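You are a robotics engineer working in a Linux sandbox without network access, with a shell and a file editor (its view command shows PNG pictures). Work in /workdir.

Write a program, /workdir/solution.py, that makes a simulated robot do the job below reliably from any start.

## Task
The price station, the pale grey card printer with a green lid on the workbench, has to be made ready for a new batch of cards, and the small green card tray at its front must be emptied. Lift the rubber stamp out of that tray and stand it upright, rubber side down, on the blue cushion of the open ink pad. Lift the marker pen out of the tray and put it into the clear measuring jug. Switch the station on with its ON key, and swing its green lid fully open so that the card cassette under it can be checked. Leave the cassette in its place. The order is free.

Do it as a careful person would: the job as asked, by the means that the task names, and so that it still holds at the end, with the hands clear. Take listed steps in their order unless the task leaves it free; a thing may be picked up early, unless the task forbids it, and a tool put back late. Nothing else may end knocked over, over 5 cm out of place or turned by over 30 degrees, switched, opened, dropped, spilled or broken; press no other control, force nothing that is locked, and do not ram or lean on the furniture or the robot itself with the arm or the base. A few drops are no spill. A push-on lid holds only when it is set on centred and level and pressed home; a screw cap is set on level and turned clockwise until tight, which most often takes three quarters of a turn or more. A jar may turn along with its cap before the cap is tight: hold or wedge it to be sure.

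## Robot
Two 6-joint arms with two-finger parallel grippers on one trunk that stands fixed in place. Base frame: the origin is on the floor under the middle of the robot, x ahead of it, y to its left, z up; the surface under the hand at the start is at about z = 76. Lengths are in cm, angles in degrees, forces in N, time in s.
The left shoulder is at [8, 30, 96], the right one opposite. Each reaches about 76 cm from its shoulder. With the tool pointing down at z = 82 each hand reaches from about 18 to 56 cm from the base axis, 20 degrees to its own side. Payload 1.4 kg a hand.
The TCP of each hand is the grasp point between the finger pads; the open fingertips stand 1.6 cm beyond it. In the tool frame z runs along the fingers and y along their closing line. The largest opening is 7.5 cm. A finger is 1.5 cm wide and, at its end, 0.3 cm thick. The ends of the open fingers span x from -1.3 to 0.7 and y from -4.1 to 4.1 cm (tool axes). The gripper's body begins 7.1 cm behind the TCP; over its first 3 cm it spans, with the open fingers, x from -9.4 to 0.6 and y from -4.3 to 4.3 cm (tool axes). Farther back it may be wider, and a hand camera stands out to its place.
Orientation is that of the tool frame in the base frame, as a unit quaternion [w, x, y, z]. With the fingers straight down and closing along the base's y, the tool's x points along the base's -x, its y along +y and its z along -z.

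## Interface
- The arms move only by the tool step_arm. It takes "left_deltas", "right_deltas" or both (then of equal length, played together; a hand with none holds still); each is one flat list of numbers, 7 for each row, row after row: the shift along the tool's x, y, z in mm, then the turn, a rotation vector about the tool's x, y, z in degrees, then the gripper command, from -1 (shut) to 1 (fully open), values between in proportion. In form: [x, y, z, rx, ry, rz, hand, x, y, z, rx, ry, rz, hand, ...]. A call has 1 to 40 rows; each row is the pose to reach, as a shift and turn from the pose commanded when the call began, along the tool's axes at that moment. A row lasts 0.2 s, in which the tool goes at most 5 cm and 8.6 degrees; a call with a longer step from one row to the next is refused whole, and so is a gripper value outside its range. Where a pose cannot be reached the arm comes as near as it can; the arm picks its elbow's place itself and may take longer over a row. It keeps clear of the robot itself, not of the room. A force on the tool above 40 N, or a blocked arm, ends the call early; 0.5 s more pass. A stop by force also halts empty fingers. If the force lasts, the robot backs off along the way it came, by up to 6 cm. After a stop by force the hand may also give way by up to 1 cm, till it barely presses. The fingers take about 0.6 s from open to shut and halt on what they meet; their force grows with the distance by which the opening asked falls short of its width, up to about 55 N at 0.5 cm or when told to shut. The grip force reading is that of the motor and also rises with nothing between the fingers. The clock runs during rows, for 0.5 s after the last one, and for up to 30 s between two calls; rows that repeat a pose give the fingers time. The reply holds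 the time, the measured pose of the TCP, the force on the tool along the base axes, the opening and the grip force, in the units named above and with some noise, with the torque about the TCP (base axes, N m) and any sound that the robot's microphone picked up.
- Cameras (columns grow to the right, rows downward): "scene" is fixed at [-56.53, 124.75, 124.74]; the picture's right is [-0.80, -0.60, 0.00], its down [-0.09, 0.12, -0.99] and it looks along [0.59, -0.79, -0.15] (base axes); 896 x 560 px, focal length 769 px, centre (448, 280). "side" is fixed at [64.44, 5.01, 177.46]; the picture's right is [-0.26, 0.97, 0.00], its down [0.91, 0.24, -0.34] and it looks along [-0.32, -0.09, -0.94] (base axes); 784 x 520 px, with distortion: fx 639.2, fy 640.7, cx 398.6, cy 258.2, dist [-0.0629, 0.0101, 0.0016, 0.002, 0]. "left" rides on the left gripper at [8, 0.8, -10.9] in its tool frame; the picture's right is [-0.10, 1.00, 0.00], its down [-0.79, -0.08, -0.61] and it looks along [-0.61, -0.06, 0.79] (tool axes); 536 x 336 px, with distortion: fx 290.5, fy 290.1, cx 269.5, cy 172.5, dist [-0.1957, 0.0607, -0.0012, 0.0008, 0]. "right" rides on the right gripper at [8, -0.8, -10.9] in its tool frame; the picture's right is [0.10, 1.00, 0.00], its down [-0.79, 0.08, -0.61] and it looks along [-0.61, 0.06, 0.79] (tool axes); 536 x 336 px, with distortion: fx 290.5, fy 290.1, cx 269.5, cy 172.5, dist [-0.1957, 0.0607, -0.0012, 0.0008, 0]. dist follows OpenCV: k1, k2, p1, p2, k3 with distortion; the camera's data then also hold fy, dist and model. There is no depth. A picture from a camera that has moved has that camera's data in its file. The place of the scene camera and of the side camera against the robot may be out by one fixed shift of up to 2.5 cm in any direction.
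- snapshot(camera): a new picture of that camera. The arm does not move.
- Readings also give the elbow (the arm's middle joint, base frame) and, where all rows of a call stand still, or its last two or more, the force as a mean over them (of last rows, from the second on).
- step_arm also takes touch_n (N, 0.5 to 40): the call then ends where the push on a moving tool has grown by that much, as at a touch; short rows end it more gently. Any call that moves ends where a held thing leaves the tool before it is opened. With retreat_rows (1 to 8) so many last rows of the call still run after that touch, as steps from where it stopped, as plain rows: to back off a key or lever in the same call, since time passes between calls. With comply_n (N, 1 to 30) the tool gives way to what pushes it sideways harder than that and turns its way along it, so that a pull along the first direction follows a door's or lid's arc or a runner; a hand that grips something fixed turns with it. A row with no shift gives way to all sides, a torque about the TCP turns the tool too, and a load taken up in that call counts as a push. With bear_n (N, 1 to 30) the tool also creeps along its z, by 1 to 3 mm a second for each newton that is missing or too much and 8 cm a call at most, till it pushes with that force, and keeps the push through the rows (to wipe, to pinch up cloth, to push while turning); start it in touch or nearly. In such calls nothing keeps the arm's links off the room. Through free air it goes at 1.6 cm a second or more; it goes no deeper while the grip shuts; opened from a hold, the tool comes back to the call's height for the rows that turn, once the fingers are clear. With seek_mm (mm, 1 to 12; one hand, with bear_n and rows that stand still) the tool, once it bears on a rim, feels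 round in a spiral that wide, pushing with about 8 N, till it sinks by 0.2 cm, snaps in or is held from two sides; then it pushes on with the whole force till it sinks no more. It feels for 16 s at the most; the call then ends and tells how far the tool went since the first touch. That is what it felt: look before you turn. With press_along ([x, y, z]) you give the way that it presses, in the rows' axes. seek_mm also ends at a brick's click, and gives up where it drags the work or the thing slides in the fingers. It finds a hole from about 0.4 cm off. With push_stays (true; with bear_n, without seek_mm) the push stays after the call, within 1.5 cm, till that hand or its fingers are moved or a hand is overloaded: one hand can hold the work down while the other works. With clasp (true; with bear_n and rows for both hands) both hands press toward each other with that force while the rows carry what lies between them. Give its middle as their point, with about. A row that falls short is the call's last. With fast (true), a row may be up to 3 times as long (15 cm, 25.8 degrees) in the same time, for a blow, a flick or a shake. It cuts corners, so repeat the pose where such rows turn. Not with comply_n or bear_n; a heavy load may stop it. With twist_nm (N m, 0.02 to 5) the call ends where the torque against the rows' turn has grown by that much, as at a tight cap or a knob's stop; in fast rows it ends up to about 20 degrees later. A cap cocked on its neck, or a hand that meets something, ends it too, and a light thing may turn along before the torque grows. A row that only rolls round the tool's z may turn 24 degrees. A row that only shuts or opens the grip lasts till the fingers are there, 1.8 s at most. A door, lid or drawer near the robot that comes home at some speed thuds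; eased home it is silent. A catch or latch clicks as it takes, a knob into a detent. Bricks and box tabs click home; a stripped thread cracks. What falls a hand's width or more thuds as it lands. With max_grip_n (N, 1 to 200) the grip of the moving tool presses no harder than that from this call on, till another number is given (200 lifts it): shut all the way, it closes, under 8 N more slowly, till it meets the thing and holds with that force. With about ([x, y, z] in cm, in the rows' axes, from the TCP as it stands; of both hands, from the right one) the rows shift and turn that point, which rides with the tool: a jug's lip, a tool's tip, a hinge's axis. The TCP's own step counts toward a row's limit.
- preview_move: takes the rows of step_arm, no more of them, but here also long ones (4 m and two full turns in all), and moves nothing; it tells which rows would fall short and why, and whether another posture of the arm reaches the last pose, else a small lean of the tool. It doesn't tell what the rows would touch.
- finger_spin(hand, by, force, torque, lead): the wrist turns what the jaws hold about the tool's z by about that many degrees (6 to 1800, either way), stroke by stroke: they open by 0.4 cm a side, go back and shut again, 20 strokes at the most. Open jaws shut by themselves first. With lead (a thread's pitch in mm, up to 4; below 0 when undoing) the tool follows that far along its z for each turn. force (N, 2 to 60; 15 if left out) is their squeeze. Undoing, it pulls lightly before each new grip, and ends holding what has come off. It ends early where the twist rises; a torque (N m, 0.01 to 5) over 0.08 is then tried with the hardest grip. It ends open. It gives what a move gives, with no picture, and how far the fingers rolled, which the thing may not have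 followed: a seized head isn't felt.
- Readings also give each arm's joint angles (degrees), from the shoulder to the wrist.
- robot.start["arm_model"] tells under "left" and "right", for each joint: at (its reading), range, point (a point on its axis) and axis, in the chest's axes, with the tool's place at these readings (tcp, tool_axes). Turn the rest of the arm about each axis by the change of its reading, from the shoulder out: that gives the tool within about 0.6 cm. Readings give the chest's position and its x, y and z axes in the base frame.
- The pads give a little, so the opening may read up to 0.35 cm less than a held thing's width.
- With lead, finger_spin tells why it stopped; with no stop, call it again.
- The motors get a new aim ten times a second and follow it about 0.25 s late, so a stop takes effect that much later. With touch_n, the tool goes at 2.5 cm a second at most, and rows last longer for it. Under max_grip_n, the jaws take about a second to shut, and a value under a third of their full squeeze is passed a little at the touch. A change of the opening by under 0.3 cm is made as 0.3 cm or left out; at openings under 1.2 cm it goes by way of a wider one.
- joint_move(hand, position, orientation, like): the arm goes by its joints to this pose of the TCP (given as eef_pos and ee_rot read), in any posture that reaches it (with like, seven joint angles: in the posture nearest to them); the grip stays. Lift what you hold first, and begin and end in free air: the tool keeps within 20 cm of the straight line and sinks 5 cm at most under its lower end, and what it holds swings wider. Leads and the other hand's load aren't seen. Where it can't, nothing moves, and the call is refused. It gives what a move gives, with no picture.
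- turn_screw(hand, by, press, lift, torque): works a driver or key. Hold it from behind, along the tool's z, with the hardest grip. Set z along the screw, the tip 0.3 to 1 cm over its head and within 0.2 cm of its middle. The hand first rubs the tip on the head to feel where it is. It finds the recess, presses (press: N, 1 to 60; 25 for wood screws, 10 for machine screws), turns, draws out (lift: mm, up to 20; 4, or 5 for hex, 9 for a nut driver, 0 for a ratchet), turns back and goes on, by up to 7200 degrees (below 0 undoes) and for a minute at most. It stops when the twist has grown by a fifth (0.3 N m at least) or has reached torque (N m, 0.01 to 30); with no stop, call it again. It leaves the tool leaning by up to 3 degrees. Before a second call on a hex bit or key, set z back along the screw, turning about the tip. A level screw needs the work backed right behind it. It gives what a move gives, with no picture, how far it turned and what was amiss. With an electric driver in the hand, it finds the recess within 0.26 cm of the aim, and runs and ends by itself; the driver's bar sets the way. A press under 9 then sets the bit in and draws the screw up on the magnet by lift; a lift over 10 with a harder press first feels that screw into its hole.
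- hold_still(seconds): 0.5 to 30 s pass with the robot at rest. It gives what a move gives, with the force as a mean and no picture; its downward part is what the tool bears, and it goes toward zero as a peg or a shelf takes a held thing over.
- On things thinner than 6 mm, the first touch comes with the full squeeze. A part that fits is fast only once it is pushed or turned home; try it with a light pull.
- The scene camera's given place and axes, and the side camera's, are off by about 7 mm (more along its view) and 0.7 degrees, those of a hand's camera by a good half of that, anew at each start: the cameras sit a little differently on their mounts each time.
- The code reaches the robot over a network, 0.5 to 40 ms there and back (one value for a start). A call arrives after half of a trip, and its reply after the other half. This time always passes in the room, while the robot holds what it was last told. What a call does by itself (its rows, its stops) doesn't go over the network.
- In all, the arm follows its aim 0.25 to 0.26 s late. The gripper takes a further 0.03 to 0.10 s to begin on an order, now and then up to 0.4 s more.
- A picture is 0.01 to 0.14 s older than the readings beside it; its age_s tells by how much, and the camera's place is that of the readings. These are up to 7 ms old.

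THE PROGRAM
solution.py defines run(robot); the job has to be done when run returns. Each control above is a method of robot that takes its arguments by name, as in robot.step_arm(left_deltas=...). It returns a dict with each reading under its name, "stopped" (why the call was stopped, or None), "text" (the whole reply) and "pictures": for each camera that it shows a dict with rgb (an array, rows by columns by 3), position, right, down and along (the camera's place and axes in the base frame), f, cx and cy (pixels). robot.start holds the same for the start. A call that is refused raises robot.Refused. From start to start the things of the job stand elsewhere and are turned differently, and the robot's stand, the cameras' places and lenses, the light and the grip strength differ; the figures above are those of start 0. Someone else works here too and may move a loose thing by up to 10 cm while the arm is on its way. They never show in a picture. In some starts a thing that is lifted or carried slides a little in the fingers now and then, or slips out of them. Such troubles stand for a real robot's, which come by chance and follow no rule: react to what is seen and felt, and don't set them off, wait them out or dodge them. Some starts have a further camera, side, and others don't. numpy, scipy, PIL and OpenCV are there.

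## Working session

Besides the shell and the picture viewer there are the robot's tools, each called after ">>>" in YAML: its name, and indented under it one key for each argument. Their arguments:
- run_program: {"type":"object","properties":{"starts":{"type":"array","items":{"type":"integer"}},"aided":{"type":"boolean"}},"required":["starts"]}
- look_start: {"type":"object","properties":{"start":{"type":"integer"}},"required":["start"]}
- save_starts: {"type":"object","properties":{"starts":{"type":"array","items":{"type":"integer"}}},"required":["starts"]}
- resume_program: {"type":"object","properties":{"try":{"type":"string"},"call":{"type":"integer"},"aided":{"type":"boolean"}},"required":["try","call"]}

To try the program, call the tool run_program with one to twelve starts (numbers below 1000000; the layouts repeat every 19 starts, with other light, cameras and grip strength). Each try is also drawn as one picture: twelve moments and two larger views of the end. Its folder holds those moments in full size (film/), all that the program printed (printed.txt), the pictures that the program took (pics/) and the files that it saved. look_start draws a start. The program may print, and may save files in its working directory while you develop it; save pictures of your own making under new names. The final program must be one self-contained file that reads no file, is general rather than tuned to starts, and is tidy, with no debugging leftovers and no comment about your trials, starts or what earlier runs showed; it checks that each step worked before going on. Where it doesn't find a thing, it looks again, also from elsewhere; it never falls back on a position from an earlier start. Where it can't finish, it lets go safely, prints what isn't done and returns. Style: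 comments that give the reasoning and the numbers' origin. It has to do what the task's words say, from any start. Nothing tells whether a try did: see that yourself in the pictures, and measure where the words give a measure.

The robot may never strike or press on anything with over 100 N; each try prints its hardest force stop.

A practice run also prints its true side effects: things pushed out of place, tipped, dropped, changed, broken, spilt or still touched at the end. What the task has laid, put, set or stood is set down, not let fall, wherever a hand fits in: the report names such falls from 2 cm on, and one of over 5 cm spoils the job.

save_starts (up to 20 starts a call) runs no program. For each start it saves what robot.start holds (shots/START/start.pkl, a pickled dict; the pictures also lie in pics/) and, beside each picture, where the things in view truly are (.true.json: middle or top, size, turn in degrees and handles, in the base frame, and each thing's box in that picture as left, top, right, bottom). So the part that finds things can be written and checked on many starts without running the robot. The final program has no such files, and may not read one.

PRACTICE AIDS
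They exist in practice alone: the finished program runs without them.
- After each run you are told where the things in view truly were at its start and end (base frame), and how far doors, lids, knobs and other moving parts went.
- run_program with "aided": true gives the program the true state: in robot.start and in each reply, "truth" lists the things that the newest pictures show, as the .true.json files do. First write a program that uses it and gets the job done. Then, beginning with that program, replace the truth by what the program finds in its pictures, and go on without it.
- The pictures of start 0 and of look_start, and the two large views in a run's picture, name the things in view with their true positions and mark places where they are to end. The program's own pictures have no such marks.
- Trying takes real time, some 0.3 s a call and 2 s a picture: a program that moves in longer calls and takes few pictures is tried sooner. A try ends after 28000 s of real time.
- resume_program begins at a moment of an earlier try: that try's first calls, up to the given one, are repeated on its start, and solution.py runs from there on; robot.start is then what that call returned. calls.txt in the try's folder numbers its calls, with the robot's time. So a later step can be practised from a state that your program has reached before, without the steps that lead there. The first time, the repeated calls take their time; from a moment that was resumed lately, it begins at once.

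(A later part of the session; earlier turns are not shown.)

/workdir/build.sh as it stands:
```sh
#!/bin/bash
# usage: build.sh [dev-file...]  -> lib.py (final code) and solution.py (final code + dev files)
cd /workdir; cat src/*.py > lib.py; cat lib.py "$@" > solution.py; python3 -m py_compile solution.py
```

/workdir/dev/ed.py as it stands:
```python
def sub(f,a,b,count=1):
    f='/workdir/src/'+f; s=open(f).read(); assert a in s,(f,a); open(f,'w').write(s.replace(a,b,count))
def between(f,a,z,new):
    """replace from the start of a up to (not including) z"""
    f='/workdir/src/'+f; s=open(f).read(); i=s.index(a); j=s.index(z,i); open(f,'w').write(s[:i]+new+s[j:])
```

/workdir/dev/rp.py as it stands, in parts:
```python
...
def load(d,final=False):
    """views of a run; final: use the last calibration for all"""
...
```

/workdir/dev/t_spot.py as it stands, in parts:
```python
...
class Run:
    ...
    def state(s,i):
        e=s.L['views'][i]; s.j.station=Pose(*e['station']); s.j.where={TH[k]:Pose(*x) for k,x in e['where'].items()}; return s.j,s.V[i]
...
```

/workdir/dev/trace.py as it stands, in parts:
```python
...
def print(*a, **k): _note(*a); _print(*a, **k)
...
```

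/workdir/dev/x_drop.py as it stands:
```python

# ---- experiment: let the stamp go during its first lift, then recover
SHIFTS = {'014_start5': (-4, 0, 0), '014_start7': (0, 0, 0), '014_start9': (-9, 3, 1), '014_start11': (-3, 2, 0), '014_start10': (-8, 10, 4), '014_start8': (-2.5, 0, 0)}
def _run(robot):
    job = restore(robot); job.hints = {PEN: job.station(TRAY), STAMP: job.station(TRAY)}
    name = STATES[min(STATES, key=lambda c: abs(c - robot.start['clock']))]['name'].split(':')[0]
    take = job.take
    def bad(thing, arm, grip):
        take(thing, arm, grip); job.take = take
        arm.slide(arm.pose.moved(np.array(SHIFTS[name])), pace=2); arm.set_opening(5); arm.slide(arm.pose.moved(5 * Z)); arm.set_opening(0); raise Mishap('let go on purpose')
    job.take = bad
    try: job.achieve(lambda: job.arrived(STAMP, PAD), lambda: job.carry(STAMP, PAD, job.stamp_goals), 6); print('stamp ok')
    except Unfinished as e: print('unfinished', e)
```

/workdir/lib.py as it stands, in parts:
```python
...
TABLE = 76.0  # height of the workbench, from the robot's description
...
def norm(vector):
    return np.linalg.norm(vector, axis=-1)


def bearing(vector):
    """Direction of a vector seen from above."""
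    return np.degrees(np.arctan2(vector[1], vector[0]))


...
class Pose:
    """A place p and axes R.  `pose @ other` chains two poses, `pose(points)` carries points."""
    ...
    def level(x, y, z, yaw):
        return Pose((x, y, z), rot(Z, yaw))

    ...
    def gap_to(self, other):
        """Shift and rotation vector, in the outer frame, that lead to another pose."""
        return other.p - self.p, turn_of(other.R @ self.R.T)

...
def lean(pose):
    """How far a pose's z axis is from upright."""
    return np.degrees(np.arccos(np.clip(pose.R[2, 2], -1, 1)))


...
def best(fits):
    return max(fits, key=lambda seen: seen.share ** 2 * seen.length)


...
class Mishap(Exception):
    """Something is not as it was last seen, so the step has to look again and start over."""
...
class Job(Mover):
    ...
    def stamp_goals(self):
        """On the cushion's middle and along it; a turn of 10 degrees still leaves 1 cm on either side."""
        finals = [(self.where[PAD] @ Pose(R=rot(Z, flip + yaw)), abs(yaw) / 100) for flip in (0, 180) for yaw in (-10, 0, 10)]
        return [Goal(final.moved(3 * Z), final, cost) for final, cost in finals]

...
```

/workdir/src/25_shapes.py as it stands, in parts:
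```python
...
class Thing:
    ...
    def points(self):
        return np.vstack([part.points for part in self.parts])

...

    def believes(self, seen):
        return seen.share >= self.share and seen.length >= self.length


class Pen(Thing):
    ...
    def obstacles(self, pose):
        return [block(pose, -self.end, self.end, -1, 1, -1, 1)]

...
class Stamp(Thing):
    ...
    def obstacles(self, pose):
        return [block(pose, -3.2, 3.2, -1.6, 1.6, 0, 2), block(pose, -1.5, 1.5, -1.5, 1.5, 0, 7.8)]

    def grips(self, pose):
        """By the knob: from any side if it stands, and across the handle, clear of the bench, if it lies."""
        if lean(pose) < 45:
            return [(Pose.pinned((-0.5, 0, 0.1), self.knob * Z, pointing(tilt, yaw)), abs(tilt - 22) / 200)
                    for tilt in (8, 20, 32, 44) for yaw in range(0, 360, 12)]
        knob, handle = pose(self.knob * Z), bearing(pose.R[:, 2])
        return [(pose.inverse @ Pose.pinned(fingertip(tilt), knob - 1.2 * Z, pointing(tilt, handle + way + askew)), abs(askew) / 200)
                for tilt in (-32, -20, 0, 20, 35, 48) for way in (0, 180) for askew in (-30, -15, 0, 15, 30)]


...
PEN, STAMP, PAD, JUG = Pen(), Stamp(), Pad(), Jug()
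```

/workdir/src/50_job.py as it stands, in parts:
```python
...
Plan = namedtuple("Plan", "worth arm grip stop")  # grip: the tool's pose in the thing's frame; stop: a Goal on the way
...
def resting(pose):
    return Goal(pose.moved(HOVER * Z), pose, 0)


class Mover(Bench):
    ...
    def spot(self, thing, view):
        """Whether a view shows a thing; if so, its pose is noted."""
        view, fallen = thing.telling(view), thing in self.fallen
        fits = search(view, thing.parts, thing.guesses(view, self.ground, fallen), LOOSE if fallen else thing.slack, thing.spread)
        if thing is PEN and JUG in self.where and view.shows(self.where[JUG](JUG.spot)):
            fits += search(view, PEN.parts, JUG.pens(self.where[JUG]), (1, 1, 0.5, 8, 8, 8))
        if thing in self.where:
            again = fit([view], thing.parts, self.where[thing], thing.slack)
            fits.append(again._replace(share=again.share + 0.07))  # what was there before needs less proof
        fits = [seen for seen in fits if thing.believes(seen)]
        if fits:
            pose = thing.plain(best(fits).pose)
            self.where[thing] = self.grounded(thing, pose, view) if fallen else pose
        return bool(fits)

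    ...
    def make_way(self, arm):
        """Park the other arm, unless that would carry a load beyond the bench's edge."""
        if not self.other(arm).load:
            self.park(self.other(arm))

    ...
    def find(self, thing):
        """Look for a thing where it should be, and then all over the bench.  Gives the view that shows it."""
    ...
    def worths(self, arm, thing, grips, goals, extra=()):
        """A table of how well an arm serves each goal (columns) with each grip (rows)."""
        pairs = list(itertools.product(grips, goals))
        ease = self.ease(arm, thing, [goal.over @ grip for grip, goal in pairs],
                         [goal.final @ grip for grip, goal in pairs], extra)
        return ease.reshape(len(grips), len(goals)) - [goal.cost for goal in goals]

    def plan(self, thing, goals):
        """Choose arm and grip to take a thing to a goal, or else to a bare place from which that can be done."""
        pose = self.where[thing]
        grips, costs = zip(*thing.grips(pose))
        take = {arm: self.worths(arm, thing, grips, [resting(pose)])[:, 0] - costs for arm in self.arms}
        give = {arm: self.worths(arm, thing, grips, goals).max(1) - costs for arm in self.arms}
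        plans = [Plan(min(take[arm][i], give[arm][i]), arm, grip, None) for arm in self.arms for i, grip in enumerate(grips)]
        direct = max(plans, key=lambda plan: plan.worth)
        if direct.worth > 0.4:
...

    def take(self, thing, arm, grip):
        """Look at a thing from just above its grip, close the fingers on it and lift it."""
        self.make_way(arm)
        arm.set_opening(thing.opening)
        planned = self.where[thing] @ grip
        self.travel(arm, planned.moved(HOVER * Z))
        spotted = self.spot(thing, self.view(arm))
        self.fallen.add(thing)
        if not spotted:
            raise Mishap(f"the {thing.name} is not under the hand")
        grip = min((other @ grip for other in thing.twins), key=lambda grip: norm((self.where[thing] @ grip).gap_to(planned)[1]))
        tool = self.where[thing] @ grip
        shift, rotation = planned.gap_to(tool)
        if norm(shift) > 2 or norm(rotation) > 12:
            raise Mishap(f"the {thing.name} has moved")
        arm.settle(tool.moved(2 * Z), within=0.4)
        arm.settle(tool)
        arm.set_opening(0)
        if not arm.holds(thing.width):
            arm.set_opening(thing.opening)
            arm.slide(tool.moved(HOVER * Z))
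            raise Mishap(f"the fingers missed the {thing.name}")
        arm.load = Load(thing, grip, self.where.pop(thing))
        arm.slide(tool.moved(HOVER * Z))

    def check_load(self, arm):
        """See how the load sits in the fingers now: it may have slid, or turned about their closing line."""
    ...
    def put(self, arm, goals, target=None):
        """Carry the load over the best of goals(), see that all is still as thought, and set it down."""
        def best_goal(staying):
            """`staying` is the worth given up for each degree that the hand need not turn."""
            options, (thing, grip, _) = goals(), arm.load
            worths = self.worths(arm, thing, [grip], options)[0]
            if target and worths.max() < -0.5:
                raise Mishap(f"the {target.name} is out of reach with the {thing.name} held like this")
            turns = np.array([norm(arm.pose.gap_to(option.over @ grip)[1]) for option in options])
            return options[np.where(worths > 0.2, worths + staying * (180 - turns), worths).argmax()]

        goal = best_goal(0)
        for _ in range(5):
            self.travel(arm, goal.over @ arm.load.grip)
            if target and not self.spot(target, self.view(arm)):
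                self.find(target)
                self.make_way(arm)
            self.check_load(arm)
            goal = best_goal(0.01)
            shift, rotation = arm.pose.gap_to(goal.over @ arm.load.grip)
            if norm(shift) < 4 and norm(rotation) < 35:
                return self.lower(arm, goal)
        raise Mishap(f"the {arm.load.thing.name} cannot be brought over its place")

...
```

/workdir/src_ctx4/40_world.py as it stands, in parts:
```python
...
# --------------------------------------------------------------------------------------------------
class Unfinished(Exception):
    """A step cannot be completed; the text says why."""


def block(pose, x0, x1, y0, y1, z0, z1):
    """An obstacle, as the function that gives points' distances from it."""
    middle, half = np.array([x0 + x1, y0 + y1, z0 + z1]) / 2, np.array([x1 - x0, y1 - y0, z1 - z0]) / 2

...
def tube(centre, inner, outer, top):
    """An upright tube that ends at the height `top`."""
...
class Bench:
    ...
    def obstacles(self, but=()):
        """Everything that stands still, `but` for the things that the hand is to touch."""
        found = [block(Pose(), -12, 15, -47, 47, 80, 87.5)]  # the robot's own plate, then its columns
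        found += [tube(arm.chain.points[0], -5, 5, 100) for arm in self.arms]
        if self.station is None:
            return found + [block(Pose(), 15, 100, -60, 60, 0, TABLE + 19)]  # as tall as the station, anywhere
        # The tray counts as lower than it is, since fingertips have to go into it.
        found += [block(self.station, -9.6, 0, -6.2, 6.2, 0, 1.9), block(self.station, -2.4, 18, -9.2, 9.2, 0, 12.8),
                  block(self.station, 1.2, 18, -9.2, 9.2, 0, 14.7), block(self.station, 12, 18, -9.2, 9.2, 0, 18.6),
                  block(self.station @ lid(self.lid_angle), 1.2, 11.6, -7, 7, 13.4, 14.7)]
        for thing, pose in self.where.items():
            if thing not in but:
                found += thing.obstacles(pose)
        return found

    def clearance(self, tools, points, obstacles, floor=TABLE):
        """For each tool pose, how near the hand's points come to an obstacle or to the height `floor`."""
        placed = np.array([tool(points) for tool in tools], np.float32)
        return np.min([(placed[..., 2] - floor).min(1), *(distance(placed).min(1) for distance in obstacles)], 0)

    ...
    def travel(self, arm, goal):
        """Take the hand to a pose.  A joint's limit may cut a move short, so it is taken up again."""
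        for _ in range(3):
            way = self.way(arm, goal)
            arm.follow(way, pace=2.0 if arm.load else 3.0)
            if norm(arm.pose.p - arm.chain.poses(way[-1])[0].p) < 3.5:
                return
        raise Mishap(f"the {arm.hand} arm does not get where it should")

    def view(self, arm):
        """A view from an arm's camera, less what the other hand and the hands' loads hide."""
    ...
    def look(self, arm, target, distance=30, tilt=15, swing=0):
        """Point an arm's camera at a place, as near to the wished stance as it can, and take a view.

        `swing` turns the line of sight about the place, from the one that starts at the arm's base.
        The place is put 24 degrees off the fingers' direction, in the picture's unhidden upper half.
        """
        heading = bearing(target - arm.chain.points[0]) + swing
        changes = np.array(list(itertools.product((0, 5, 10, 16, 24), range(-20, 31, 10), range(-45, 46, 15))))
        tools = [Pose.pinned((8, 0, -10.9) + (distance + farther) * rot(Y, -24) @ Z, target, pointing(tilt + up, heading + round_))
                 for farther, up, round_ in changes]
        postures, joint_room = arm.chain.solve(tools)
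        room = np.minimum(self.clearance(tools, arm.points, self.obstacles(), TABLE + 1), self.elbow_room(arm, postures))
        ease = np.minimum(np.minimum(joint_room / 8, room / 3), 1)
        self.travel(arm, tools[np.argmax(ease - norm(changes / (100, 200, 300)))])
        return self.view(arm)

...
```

```bash
cd /workdir/dev && python3 - <<'E'
from ed import *
sub('40_world.py','''class Unfinished(Exception):
    """A step cannot be completed; the text says why."""
''','''class Unfinished(Exception):
    """A step cannot be completed; the text says why."""


class Stuck(Mishap):
    """The robot would not take an arm as far as asked."""
''')
sub('40_world.py','''        found = [block(Pose(), -12, 15, -47, 47, 80, 87.5)]  # the robot's own plate, then its columns
        found += [tube(arm.chain.points[0], -5, 5, 100) for arm in self.arms]
''','''        found = [block(Pose(), -12, 15, -47, 47, 80, 87.5), tube(np.zeros(3), -9, 9, 200)]  # the robot's plate and post
        found += [tube(arm.chain.points[0], -5, 5, 100) for arm in self.arms]
''')
sub('40_world.py','raise Mishap(f"the {arm.hand} arm does not get where it should")','raise Stuck(f"the {arm.hand} arm does not get where it should")')
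sub('40_world.py','''        self.travel(arm, tools[np.argmax(ease - norm(changes / (100, 200, 300)))])
''','''        with contextlib.suppress(Stuck):  # a view from nearly there may do as well
            self.travel(arm, tools[np.argmax(ease - norm(changes / (100, 200, 300)))])
''')
sub('50_job.py','''        fits = [seen for seen in fits if thing.believes(seen)]
''','''        fits = [seen for seen in fits if thing.believes(seen, view)]
''')
sub('25_shapes.py','''    def believes(self, seen):
        return seen.share >= self.share and seen.length >= self.length
''','''    def believes(self, seen, view):
        """Far off, an outline is so few pixels that other things fit it too."""
        near = norm(seen.pose.p - view.camera.p) < 2 * self.distance
        return near and seen.share >= self.share and seen.length >= self.length
''')
between('50_job.py','    def plan(self, thing, goals):','    def take(self, thing, arm, grip):','''    def merits(self, thing, pose, goals):
        """For each arm and each grip on a thing that rests like this: a plan worth its best goal."""
        grips, costs = zip(*thing.grips(pose))
        return [Plan(worth, arm, grip, None) for arm in self.arms
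                for worth, grip in zip(self.worths(arm, thing, grips, goals).max(1) - costs, grips)]

    def stops(self, thing, rest, clutter):
        """Bare places where a thing can rest on its way; those with under 4 cm of room round them cost more."""
        places = [Pose.level(x, y, TABLE, yaw) @ rest
                  for x in range(22, 50, 3) for y in range(-24, 40, 3) for yaw in thing.turns[::3]]
        room = self.clearance(places, thing.corners, self.obstacles(but=[thing]) + [clutter], floor=0) / 4
        roomiest = np.argsort(-room, kind="stable")[:max(50, (room > 0.6).sum())]
        return [resting(places[i])._replace(cost=max(0, 1 - room[i])) for i in roomiest]

    def via(self, thing, takes, gives, stops, clutter):
        """The best plan to leave a thing at a stop from which a second lift can take it on."""
        def leg(plans):
            """For each stop, the best of the twelve best plans, worth no more than it is at that stop."""
            top = sorted(plans, key=lambda plan: -plan.worth)[:12]
            top = [plan for plan in top if plan.worth > min(0, top[0].worth - 0.01)]
            table = [self.worths(plan.arm, thing, [plan.grip], stops, [clutter])[0].clip(max=plan.worth) for plan in top]
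            return np.max(table, 0), [top[row] for row in np.argmax(table, 0)]

        (first, plans), (second, _) = leg(takes), leg(gives)
        detour = np.array([norm(stop.final.p - self.where[thing].p) for stop in stops])
        worth = np.minimum(first, second) + (first + second) / 20 - detour / 500 - 0.1
        return plans[worth.argmax()]._replace(worth=worth.max(), stop=stops[worth.argmax()])

    def plan(self, thing, goals):
        """Choose arm and grip to take a thing to a goal, or else to a bare place from which that is easier."""
        pose = self.where[thing]
        takes, gives = self.merits(thing, pose, [resting(pose)]), self.merits(thing, pose, goals)
        plans = [take._replace(worth=min(take.worth, give.worth)) for take, give in zip(takes, gives)]
        if max(plan.worth for plan in plans) < 0.4:
            clutter = self.clutter()
            rest = min(thing.rests, key=lambda rest: abs(lean(rest) - lean(pose)))
            stops = self.stops(thing, rest, clutter)
            if rest is not thing.rests[0]:  # it has toppled: stand it up anywhere, after turning it round if need be
                stands = self.stops(thing, thing.rests[0], clutter)
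                gives = self.merits(thing, pose, stands[::len(stands) // 50])
                plans.append(self.via(thing, takes, self.merits(thing, thing.rests[0], goals), stands, clutter))
            plans.append(self.via(thing, takes, gives, stops, clutter))
        choice = max(plans, key=lambda plan: plan.worth)
        if choice.worth < -0.3:
            raise Unfinished(f"no hand can get at the {thing.name} and take it where it belongs")
        return choice

''')
sub('50_job.py','''            self.travel(arm, goal.over @ arm.load.grip)
            if target and not self.spot(target, self.view(arm)):
                self.find(target)
                self.make_way(arm)
            self.check_load(arm)
            goal = best_goal(0.01)
            shift, rotation = arm.pose.gap_to(goal.over @ arm.load.grip)
''','''            over = goal.over @ arm.load.grip
            self.travel(arm, over @ Pose(-8 * Z))  # from that much farther back, the camera sees past the load
            if target and not self.spot(target, self.view(arm)):
                self.find(target)
                self.make_way(arm)
            self.check_load(arm)
            goal = best_goal(0.01)
            shift, rotation = over.gap_to(goal.over @ arm.load.grip)
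''')
E
cd .. && ./build.sh dev/log.py dev/trace.py && cd dev && cat > t_p3.py <<'E'
from t_spot import *
import time
R=Run(sys.argv[1]); j,v=R.state(int(sys.argv[2]))
for a in j.arms: a.errors=R.L['errors'][a.hand]
ids=list(map(int,sys.argv[3].split(',')))
j.survey=lambda: iter([None]+[R.V[i] for i in ids]); C=j.clutter(); j.clutter=lambda: C
def show(tag):
    t=time.time()
    try: p=j.plan(STAMP,j.stamp_goals())
    except Unfinished: print(tag,'NONE'); return
    tool=j.where[STAMP]@p.grip
    print(tag,'%.2f'%p.worth,p.arm.hand,'tilt%.0f'%(180-lean(tool)),p.stop and (p.stop.final.p.round(0),round(p.stop.final.yaw),round(lean(p.stop.final)),round(p.stop.cost,2)),'%.1fs'%(time.time()-t)); return p
def chain(tag):
    for k in range(5):
        p=show(tag if k==0 else '      ->')
        if p is None or p.stop is None: return
        j.where[STAMP]=p.stop.final
chain('as seen')
rng=np.random.default_rng(int(sys.argv[4]))
for n in range(int(sys.argv[5])):
    r=STAMP.rests[1+n%2]
    while True:
        P=Pose.level(*(j.station.p[:2]+rng.uniform((-28,-12),(-12,20))),76,rng.uniform(0,360))@r
        if j.clearance([P],STAMP.corners,j.obstacles(but=[STAMP]),floor=0)[0]>0.2: break
    j.where[STAMP]=P; chain('%s h%.0f lean%.0f'%(P.p.round(0),bearing(P.R[:,2]),lean(P)))
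E
python3 t_p3.py 021_start9 11 12,13 0 8
```

```text
as seen 0.11 right tilt20 (array([ 28., -15.,  79.]), -135, 108, 0) 5.4s
      -> 0.47 left tilt32 (array([ 28., -15.,  79.]), -135, 108, 0) 5.5s
      -> 0.47 left tilt32 (array([ 28., -15.,  79.]), -135, 108, 0) 5.3s
      -> 0.47 left tilt32 (array([ 28., -15.,  79.]), -135, 108, 0) 5.3s
      -> 0.47 left tilt32 (array([ 28., -15.,  79.]), -135, 108, 0) 5.5s
[ 38. -20.  78.] h-75 lean90 1.00 right tilt32 None 0.2s
[28. -3. 79.] h-31 lean108 0.47 left tilt0 (array([28., -3., 79.]), 90, 108, 0) 5.4s
      -> 0.47 left tilt0 (array([28., -3., 79.]), 90, 108, 0) 5.2s
      -> 0.47 left tilt0 (array([28., -3., 79.]), 90, 108, 0) 5.6s
      -> 0.47 left tilt0 (array([28., -3., 79.]), 90, 108, 0) 5.5s
      -> 0.47 left tilt0 (array([28., -3., 79.]), 90, 108, 0) 5.7s
[37. -6. 78.] h106 lean90 1.00 left tilt20 None 0.2s
[43. -3. 79.] h1 lean108 0.44 left tilt20 (array([43., -3., 79.]), 0, 108, 0) 6.5s
      -> 0.47 left tilt20 (array([43., -3., 79.]), 0, 108, 0) 6.8s
      -> 0.47 left tilt20 (array([43., -3., 79.]), 0, 108, 0) 6.1s
      -> 0.47 left tilt20 (array([43., -3., 79.]), 0, 108, 0) 5.3s
      -> 0.47 left tilt20 (array([43., -3., 79.]), 0, 108, 0) 5.3s
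[ 41. -28.  78.] h173 lean90 0.44 left tilt48 None 0.1s
[30. -1. 79.] h-165 lean108 0.47 right tilt20 (array([31.,  0., 79.]), 135, 108, 0) 6.2s
      -> 0.47 left tilt0 (array([31.,  0., 79.]), 135, 108, 0) 6.7s
      -> 0.47 left tilt0 (array([31.,  0., 79.]), 135, 108, 0) 6.7s
      -> 0.47 left tilt0 (array([31.,  0., 79.]), 135, 108, 0) 6.4s
      -> 0.47 left tilt0 (array([31.,  0., 79.]), 135, 108, 0) 6.9s
[ 32. -16.  78.] h-80 lean90 1.00 right tilt32 None 0.2s
[30. -8. 79.] h-127 lean108 0.47 left tilt20 (array([31., -6., 79.]), 135, 108, 0) 6.5s
      -> 0.47 left tilt20 (array([31., -6., 79.]), 135, 108, 0) 7.0s
      -> 0.47 left tilt20 (array([31., -6., 79.]), 135, 108, 0) 7.3s
      -> 0.47 left tilt20 (array([31., -6., 79.]), 135, 108, 0) 6.6s
      -> 0.47 left tilt20 (array([31., -6., 79.]), 135, 108, 0) 6.1s
```

```bash
cd /workdir/dev && python3 - <<'E'
from ed import *
between('50_job.py','    def plan(self, thing, goals):','    def take(self, thing, arm, grip):','''    def plan(self, thing, goals):
        """Choose arm and grip to take a thing to a goal, or else to a bare place from which that is easier."""
        def whole(gives):
            return [take._replace(worth=min(take.worth, give.worth)) for take, give in zip(takes, gives)]

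        def better(*plans):
            """The first plan that is good enough, and failing that the best."""
            return max(plans, key=lambda plan: min(plan.worth, 0.3))

        pose = self.where[thing]
        takes, gives = self.merits(thing, pose, [resting(pose)]), self.merits(thing, pose, goals)
        choice = max(whole(gives), key=lambda plan: plan.worth)
        if choice.worth < 0.4:
            clutter = self.clutter()
            rest = min(thing.rests, key=lambda rest: abs(lean(rest) - lean(pose)))
            if rest is not thing.rests[0]:  # it has toppled: stand it up anywhere, after turning it round if need be
                stands = self.stops(thing, thing.rests[0], clutter)
                gives = self.merits(thing, pose, stands[::len(stands) // 50])
                choice = better(choice, self.via(thing, whole(gives), self.merits(thing, thing.rests[0], goals), stands, clutter))
            choice = better(choice, self.via(thing, takes, gives, self.stops(thing, rest, clutter), clutter))
        if choice.worth < -0.3:
            raise Unfinished(f"no hand can get at the {thing.name} and take it where it belongs")
        return choice

''')
sub('25_shapes.py','for tilt in (-32, -20, 0, 20, 35, 48)','for tilt in (-32, -20, 0, 20, 35, 44)')
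E
cd .. && ./build.sh dev/log.py dev/trace.py && cd dev && python3 t_p3.py 021_start9 11 12,13 0 12
```

```text
as seen 0.97 right tilt44 (array([ 37., -12.,  76.]), -45, 0, 0) 5.7s
      -> 0.99 left tilt20 None 0.4s
[ 38. -20.  78.] h-75 lean90 1.00 right tilt32 None 0.2s
[28. -3. 79.] h-31 lean108 0.99 left tilt0 (array([28.,  0., 79.]), 90, 108, 0) 5.3s
      -> 0.98 right tilt44 (array([28.,  0., 76.]), 135, 0, 0) 5.2s
      -> 0.99 left tilt20 None 0.4s
[37. -6. 78.] h106 lean90 1.00 left tilt20 None 0.2s
[43. -3. 79.] h1 lean108 0.64 left tilt20 (array([43., 30., 79.]), -45, 108, 0) 5.7s
      -> 0.79 left tilt44 (array([37.,  6., 76.]), 45, 0, 0) 5.5s
      -> 0.99 left tilt20 None 0.4s
[ 41. -28.  78.] h173 lean90 0.85 left tilt44 None 0.2s
[30. -1. 79.] h-165 lean108 0.99 right tilt20 (array([28.,  0., 79.]), 90, 108, 0) 5.0s
      -> 0.98 right tilt44 (array([28.,  0., 76.]), 135, 0, 0) 4.9s
      -> 0.99 left tilt20 None 0.4s
[ 32. -16.  78.] h-80 lean90 1.00 right tilt32 None 0.2s
[30. -8. 79.] h-127 lean108 0.98 left tilt20 (array([28.,  0., 79.]), 90, 108, 0) 5.3s
      -> 0.98 right tilt44 (array([28.,  0., 76.]), 135, 0, 0) 5.5s
      -> 0.99 left tilt20 None 0.4s
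[ 37. -17.  78.] h-91 lean90 1.00 right tilt32 None 0.2s
[43. -7. 79.] h-126 lean108 0.98 right tilt44 (array([40., -6., 76.]), -45, 0, 0) 5.1s
      -> 0.99 left tilt20 None 0.4s
[35. -1. 78.] h-114 lean90 0.85 left tilt35 None 0.2s
[ 33. -11.  79.] h116 lean108 0.80 left tilt44 (array([37.,  6., 76.]), 45, 0, 0) 5.0s
      -> 0.99 left tilt20 None 0.4s
```

```bash
cd /workdir && ./build.sh dev/log.py dev/trace.py dev/res_data.py dev/x_drop.py
```

```text
(no output)
```

>>> resume_program:
  try: "014_start9"
  call: 115

```text
start 9: the program ran to its end; ended at 353 s after 59 calls; force stops 0; side effects: none; picture: runs/022_start9/film.png
truly, at the start (base frame, cm): rubber stamp middle [49.0, -19.5, 82.3], turned 0.0 degrees; pad top [29.9, 25.0, 77.4], turned -180.0 degrees; marker pen middle [46.0, -13.8, 79.3], turned 0.0 degrees; measuring jug middle [52.8, 11.6, 83.2], turned -2.0 degrees; price station power key middle [55.2, -11.0, 88.6], slid to -0.0 (shut 0.0, open 0.2); price station lid middle [62.0, -17.0, 89.7], turned to -0.0 degrees (shut 0.0, open 92.0); ink pad middle [29.9, 21.4, 76.8], turned -180.0 degrees; price station print key middle [55.2, -23.0, 88.6], slid to -0.0 (shut 0.0, open 0.2); sponge middle [52.0, 38.0, 77.6]; price station middle [59.3, -16.9, 85.2], turned -90.0 degrees; returns card middle [55.0, 50.0, 76.0], turned -5.0 degrees; kitchen scale tare button middle [50.4, 60.5, 77.9], slid to -0.0 (shut 0.0, open 0.2); price station plug middle [77.8, -32.5, 84.8], turned -90.0 degrees; price station cord middle [75.7, -28.1, 77.5]; kitchen scale middle [59.0, 66.0, 76.9], turned -90.0 degrees
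truly, at the end (base frame, cm): rubber stamp middle [29.4, 26.1, 81.3], turned 177.0 degrees; pad top [29.9, 25.0, 77.4], turned -180.0 degrees; marker pen middle [51.6, 11.6, 81.9], turned 179.0 degrees; measuring jug middle [52.8, 11.7, 83.2], turned -2.0 degrees; price station power key middle [55.2, -11.0, 88.6], slid to -0.0 (shut 0.0, open 0.2); price station lid middle [62.0, -17.0, 89.7], turned to -0.0 degrees (shut 0.0, open 92.0); ink pad middle [29.9, 21.4, 76.8], turned -180.0 degrees; sponge middle [52.0, 38.0, 77.6]; returns card middle [55.0, 50.0, 76.0], turned -5.0 degrees; kitchen scale tare button middle [50.4, 60.5, 77.9], slid to -0.0 (shut 0.0, open 0.2)
truly, parts that move: price station power key slides from 0 (shut) to 2 (open) mm: -0 at the start, -0 to -0 on the way, -0 at the end; price station lid turns from 0 (shut) to 92 (open) degrees: -0 at the start, -0 to -0 on the way, -0 at the end; price station print key slides from 0 (shut) to 2 (open) mm: -0 at the start, -0 to -0 on the way, -0 at the end; kitchen scale tare button slides from 0 (shut) to 2 (open) mm: -0 at the start, -0 to -0 on the way, -0 at the end; middle workbench drawer slides from 0 (shut) to 475 (open) mm: 0 at the start, 0 to 0 on the way, 0 at the end; right workbench drawer slides from 0 (shut) to 475 (open) mm: 0 at the start, 0 to 0 on the way, 0 at the end
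restored 014_start9:115
Looking again: let go on purpose.
stamp ok
presses 0
calls 59 views 10 real s 130 cpu 5
```

>>> resume_program:
  try: "014_start11"
  call: 129

```text
start 11: the program ran to its end; ended at 477 s after 122 calls; force stops 0; side effects: none; picture: runs/023_start11/film.png
truly, at the start (base frame, cm): rubber stamp middle [44.0, -19.5, 82.3], turned 0.0 degrees; pad top [29.2, 5.5, 77.4], turned 150.0 degrees; marker pen middle [41.0, -13.8, 79.3], turned 0.0 degrees; measuring jug middle [51.5, 5.2, 83.2], turned -112.0 degrees; price station power key middle [50.2, -11.0, 88.6], slid to -0.0 (shut 0.0, open 0.2); price station lid middle [57.0, -17.0, 89.7], turned to -0.0 degrees (shut 0.0, open 92.0); price station print key middle [50.2, -23.0, 88.6], slid to -0.0 (shut 0.0, open 0.2); sponge middle [47.0, 38.0, 77.6]; card cassette middle [58.0, -17.0, 87.5], turned -90.0 degrees; price station middle [54.3, -16.9, 85.2], turned -90.0 degrees; returns card middle [50.0, 50.0, 76.0], turned -5.0 degrees; ink pad middle [27.4, 2.4, 76.8], turned 150.0 degrees; price station plug middle [72.8, -32.5, 84.8], turned -90.0 degrees; price station cord middle [70.7, -28.1, 77.5]; kitchen scale middle [54.0, 66.0, 76.9], turned -90.0 degrees; cleaning cloth middle [73.9, 10.6, 76.1], its own corners [[61.4, 23.7, 76.1], [60.5, 0.0, 76.3], [84.8, -1.4, 76.1], [85.7, 22.3, 76.2]], 100% lying open
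truly, at the end (base frame, cm): rubber stamp middle [30.1, 4.7, 81.3], turned 150.0 degrees; pad top [29.2, 5.5, 77.4], turned 150.0 degrees; marker pen middle [51.5, 7.8, 81.6], turned -119.0 degrees; measuring jug middle [51.4, 5.4, 83.2], turned -110.0 degrees; price station power key middle [50.2, -11.0, 88.6], slid to -0.0 (shut 0.0, open 0.2); price station lid middle [57.0, -17.0, 89.7], turned to -0.0 degrees (shut 0.0, open 92.0); ink pad middle [27.4, 2.4, 76.8], turned 150.0 degrees; price station print key middle [50.2, -23.0, 88.6], slid to -0.0 (shut 0.0, open 0.2); card cassette middle [58.0, -17.0, 87.5], turned -90.0 degrees; price station middle [54.3, -16.9, 85.2], turned -90.0 degrees
truly, parts that move: price station power key slides from 0 (shut) to 2 (open) mm: -0 at the start, -0 to -0 on the way, -0 at the end; price station lid turns from 0 (shut) to 92 (open) degrees: -0 at the start, -0 to -0 on the way, -0 at the end; price station print key slides from 0 (shut) to 2 (open) mm: -0 at the start, -0 to -0 on the way, -0 at the end
restored 014_start11:129
Looking again: let go on purpose.
stamp ok
presses 0
calls 122 views 22 real s 228 cpu 19
```

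>>> resume_program:
  try: "014_start10"
  call: 128

```text
start 10: the program ran to its end; ended at 645 s after 189 calls; force stops 0; side effects: stamp tipped; picture: runs/024_start10/film.png
truly, at the start (base frame, cm): rubber stamp middle [49.0, -19.5, 82.3], turned 0.0 degrees; pad top [37.4, 19.5, 77.4], turned 98.0 degrees; marker pen middle [46.0, -13.8, 79.3], turned 0.0 degrees; measuring jug middle [53.8, 19.0, 83.2], turned -67.0 degrees; price station power key middle [55.2, -11.0, 88.6], slid to -0.0 (shut 0.0, open 0.2); price station lid middle [62.0, -17.0, 89.7], turned to -0.0 degrees (shut 0.0, open 92.0); ink pad middle [33.8, 19.0, 76.8], turned 98.0 degrees; price station print key middle [55.2, -23.0, 88.6], slid to -0.0 (shut 0.0, open 0.2); sponge middle [52.0, 38.0, 77.6]; price station middle [59.3, -16.9, 85.2], turned -90.0 degrees; returns card middle [55.0, 50.0, 76.0], turned -5.0 degrees; kitchen scale tare button middle [50.4, 60.5, 77.9], slid to -0.0 (shut 0.0, open 0.2); price station plug middle [77.8, -32.5, 84.8], turned -90.0 degrees; price station cord middle [75.7, -28.1, 77.5]; kitchen scale middle [59.0, 66.0, 76.9], turned -90.0 degrees
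truly, at the end (base frame, cm): rubber stamp middle [29.3, -16.9, 77.6], turned -73.0 degrees; pad top [37.4, 19.5, 77.4], turned 98.0 degrees; marker pen middle [53.6, 20.3, 81.9], turned 151.0 degrees; measuring jug middle [53.8, 18.9, 83.2], turned -67.0 degrees; price station power key middle [55.2, -11.0, 88.6], slid to -0.0 (shut 0.0, open 0.2); price station lid middle [62.0, -17.0, 89.7], turned to -0.0 degrees (shut 0.0, open 92.0); ink pad middle [33.8, 19.0, 76.8], turned 98.0 degrees; sponge middle [52.0, 38.0, 77.6]; returns card middle [55.0, 50.0, 76.0], turned -5.0 degrees; kitchen scale tare button middle [50.4, 60.5, 77.9], slid to -0.0 (shut 0.0, open 0.2)
truly, parts that move: price station power key slides from 0 (shut) to 2 (open) mm: -0 at the start, -0 to -0 on the way, -0 at the end; price station lid turns from 0 (shut) to 92 (open) degrees: -0 at the start, -0 to -0 on the way, -0 at the end; price station print key slides from 0 (shut) to 2 (open) mm: -0 at the start, -0 to -0 on the way, -0 at the end; kitchen scale tare button slides from 0 (shut) to 2 (open) mm: -0 at the start, -0 to -0 on the way, -0 at the end; right workbench drawer slides from 0 (shut) to 475 (open) mm: 0 at the start, 0 to 0 on the way, 0 at the end; middle workbench drawer slides from 0 (shut) to 475 (open) mm: 0 at the start, 0 to 0 on the way, 0 at the end
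restored 014_start10:128
Looking again: let go on purpose.
Looking again: the rubber stamp is not under the hand.
Looking again: the fingers missed the rubber stamp.
Looking again: the fingers missed the rubber stamp.
Looking again: the fingers missed the rubber stamp.
Looking again: the fingers missed the rubber stamp.
unfinished 6 tries did not bring it about
presses 0
calls 189 views 37 real s 364 cpu 50
```

```bash
cd /workdir; for d in 022_start9 023_start11 024_start10; do echo == $d; cat runs/$d/trace.txt; done
```

```text
== 022_start9
restored 014_start9:115
4 spot rubber stamp v0 True 49.5 -19.3 78.2 -178.5 0.8
4 spot ink pad v0 False False
8 spot ink pad v1 True 30.1 25.1 77.4 0.8 0.8
8 arrived rubber stamp False 18.8 -44.6 1.4
8 plan rubber stamp 0.55 right 0.3 0.3 5.9 None
13 spot rubber stamp v2 True 49.4 -19.4 78.3 179.9 0.9
17 took rubber stamp 3.04
Looking again: let go on purpose.
25 spot rubber stamp v3 True 38.5 -14.7 77.5 -47.5 87.0
25 spot ink pad v3 False False
29 spot ink pad v4 True 30.1 25.0 77.4 0.7 0.8
29 arrived rubber stamp False 7.9 -39.8 0.6
29 plan rubber stamp 0.75 right 0.2 0.4 6.6 None
34 spot rubber stamp v5 True 38.5 -14.0 77.6 -46.4 86.6
38 took rubber stamp 3.03
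42 spot ink pad v6 False False
45 spot ink pad v7 True 29.8 25.2 77.5 0.9 0.7
48 load 0.4 -0.0 6.8 96.6 111.3 -68.5 3.01
54 lowered 29.8 25.2 77.5 0.0
59 spot rubber stamp v9 True 29.7 26.1 77.5 -1.7 1.0
59 spot ink pad v9 True 30.0 25.1 77.5 0.7 0.7
59 arrived rubber stamp True -0.3 1.0 -0.1
stamp ok
== 023_start11
restored 014_start11:129
3 spot rubber stamp v0 True 44.6 -18.7 78.2 1.7 0.8
3 spot ink pad v0 False False
7 spot ink pad v1 True 29.2 5.8 77.5 149.7 0.1
7 arrived rubber stamp False -25.6 13.4 0.7
7 plan rubber stamp 0.95 right -0.5 0.1 6.0 None
12 spot rubber stamp v2 True 44.4 -18.9 78.5 0.9 0.6
16 took rubber stamp 3.02
Looking again: let go on purpose.
24 spot rubber stamp v3 False False
27 spot rubber stamp v4 True 34.0 -15.0 79.6 -8.3 109.8
27 spot ink pad v4 True 29.1 5.7 77.8 150.4 0.5
27 arrived rubber stamp False -14.5 15.6 2.0
39 plan rubber stamp 0.79 left -0.2 -0.2 5.5 34.0 15.0 79.4 -90.0
43 spot rubber stamp v8 True 33.4 -15.4 79.8 -14.8 109.5
49 took rubber stamp 3.06
52 load 0.1 -0.1 5.4 115.9 10.8 125.6 3.06
59 lowered 34.0 15.0 79.4 0
62 spot rubber stamp v10 True 35.4 14.5 79.8 -81.8 107.9
62 spot ink pad v10 True 29.1 6.4 77.5 149.7 0.7
62 arrived rubber stamp False -1.3 -10.2 2.2
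73 plan rubber stamp 0.97 left -0.6 0.0 6.7 28.0 21.0 76.0 -90.0
77 spot rubber stamp v14 True 35.9 14.8 79.1 -77.3 107.4
81 took rubber stamp 3.06
85 load -0.5 0.0 6.6 -154.5 0.1 -92.1 3.06
92 lowered 28.0 21.0 76.0 0
95 spot rubber stamp v16 True 28.4 20.6 75.9 -89.8 0.6
95 spot ink pad v16 True 29.0 6.3 77.5 149.5 0.7
95 arrived rubber stamp False 7.7 -11.9 -1.8
95 plan rubber stamp 0.99 left -0.5 0.0 6.1 None
99 spot rubber stamp v17 True 28.5 20.6 76.0 -89.2 1.2
103 took rubber stamp 3.02
106 spot ink pad v18 False False
109 spot ink pad v19 True 29.7 5.4 77.2 150.6 0.8
112 load -0.3 0.0 6.1 -0.7 161.9 -0.5 3.02
119 lowered 29.7 5.4 77.2 0.0
122 spot rubber stamp v21 True 30.5 4.6 77.1 -29.8 0.9
122 spot ink pad v21 True 29.3 5.8 77.6 149.7 0.6
122 arrived rubber stamp True -1.6 0.5 -0.5
stamp ok
== 024_start10
restored 014_start10:128
4 spot rubber stamp v0 True 49.3 -18.9 78.2 -178.4 0.7
4 spot ink pad v0 False False
8 spot ink pad v1 True 37.6 19.7 77.4 97.5 0.3
8 arrived rubber stamp False -39.8 -6.5 1.1
8 plan rubber stamp 0.90 right 0.5 -0.1 6.0 None
13 spot rubber stamp v2 True 49.3 -19.1 78.4 179.8 0.3
17 took rubber stamp 3.02
Looking again: let go on purpose.
25 spot rubber stamp v3 False False
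28 spot rubber stamp v4 False False
32 spot rubber stamp v5 False False
36 spot rubber stamp v6 False False
40 spot rubber stamp v7 False False
43 spot rubber stamp v8 False False
47 spot rubber stamp v9 False False
51 spot rubber stamp v10 True 33.3 -13.6 79.3 -76.8 89.1
51 spot ink pad v10 False False
54 spot ink pad v11 True 37.7 19.9 77.4 98.1 0.5
54 arrived rubber stamp False -32.5 9.1 2.3
54 plan rubber stamp 0.43 left -0.5 0.1 6.3 None
58 spot rubber stamp v12 False False
Looking again: the rubber stamp is not under the hand.
63 spot rubber stamp v13 True 33.2 -16.2 77.5 -73.9 88.8
63 spot ink pad v13 True 36.3 18.4 77.5 98.5 0.1
63 arrived rubber stamp False -33.7 8.1 -0.0
75 plan rubber stamp 0.98 right 0.0 0.5 6.2 40.0 -9.0 77.5 -135.0
80 spot rubber stamp v17 True 33.4 -16.0 77.4 -74.5 88.9
Looking again: the fingers missed the rubber stamp.
92 spot rubber stamp v18 True 33.0 -16.0 77.5 -72.8 88.9
92 spot ink pad v18 False False
96 spot ink pad v19 True 37.6 19.7 77.3 97.6 0.2
96 arrived rubber stamp False -34.8 9.3 0.3
107 plan rubber stamp 0.98 right -0.0 0.5 6.2 40.0 -9.0 77.5 -135.0
112 spot rubber stamp v23 True 33.3 -15.9 77.5 -73.3 88.7
Looking again: the fingers missed the rubber stamp.
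124 spot rubber stamp v24 True 33.0 -16.0 77.5 -72.4 88.7
124 spot ink pad v24 True 36.1 18.2 77.4 98.2 0.3
124 arrived rubber stamp False -33.4 8.0 -0.1
136 plan rubber stamp 0.98 right -0.0 0.5 6.2 40.0 -9.0 77.5 -135.0
141 spot rubber stamp v28 True 33.3 -15.8 77.4 -73.3 89.0
Looking again: the fingers missed the rubber stamp.
153 spot rubber stamp v29 True 33.0 -16.0 77.5 -72.9 89.3
153 spot ink pad v29 False False
157 spot ink pad v30 True 37.6 19.8 77.3 97.6 0.3
157 arrived rubber stamp False -34.8 9.4 0.3
168 plan rubber stamp 0.98 right -0.0 0.5 6.1 40.0 -9.0 77.5 -135.0
173 spot rubber stamp v34 True 33.2 -15.7 77.4 -73.0 89.2
Looking again: the fingers missed the rubber stamp.
185 spot rubber stamp v35 True 32.9 -15.8 77.5 -71.9 89.1
185 spot ink pad v35 False False
189 spot ink pad v36 True 37.6 19.8 77.3 97.6 0.4
189 arrived rubber stamp False -34.6 9.4 0.4
unfinished 6 tries did not bring it about
```

```bash
cd /workdir; ls; ls src dev runs; wc -l src/*; cat build.sh
```

```text
__pycache__
build.sh
camu.py
dev
fitfinger.py
fitst.py
fitst2.py
kin.py
lib.py
mont.py
pics
runs
shots
solution.py
src
src_ctx4
start0
summ.py
v
vis0.py
zoom.py
dev:
a.py
calls.py
dims.py
dry.py
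ed.py
errs.pkl
exp1.py
exp2.py
exp3.py
exp4.py
exp5.py
exp6.py
exp7.py
exp8.py
exp9.py
log.py
mkres.py
res_data.py
rp.py
sights.pkl
src_ctx3
swap.py
t_arms.py
t_cal.py
t_cal2.py
t_cal3.py
t_det.py
t_gr.py
t_lid.py
t_lid2.py
t_lid3.py
t_lid4.py
t_lid5.py
t_lidik.py
t_load.py
t_look.py
t_p2.py
t_p3.py
t_plan.py
t_reach.py
t_slip.py
t_spot.py
t_tri.py
t_v.py
trace.py
x_drop.py
x_lidview.py

runs:
003_start0
004_start11
004_start3
004_start4
004_start8
005_start11
005_start4
005_start7
006_start1
006_start13
006_start18
006_start3
006_start5
006_start8
007_start0
008_start0
009_start0
010_start0
010_start1
010_start2
011_start0
011_start2
012_start0
012_start1
012_start2
012_start3
013_start3
013_start4
013_start5
013_start6
013_start7
013_start8
014_start10
014_start11
014_start5
014_start7
014_start8
014_start9
015_start5
016_start11
017_start8
018_start10
018_start3
018_start7
018_start8
019_start5
020_start7
021_start9
022_start9
023_start11
024_start10

src:
10_geom.py
20_vision.py
25_shapes.py
30_arm.py
40_world.py
50_job.py
60_steps.py
  120 src/10_geom.py
  194 src/20_vision.py
  224 src/25_shapes.py
  204 src/30_arm.py
  203 src/40_world.py
  276 src/50_job.py
  195 src/60_steps.py
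 1416 total
#!/bin/bash
# usage: build.sh [dev-file...]  -> lib.py (final code) and solution.py (final code + dev files)
cd /workdir; cat src/*.py > lib.py; cat lib.py "$@" > solution.py; python3 -m py_compile solution.py
```

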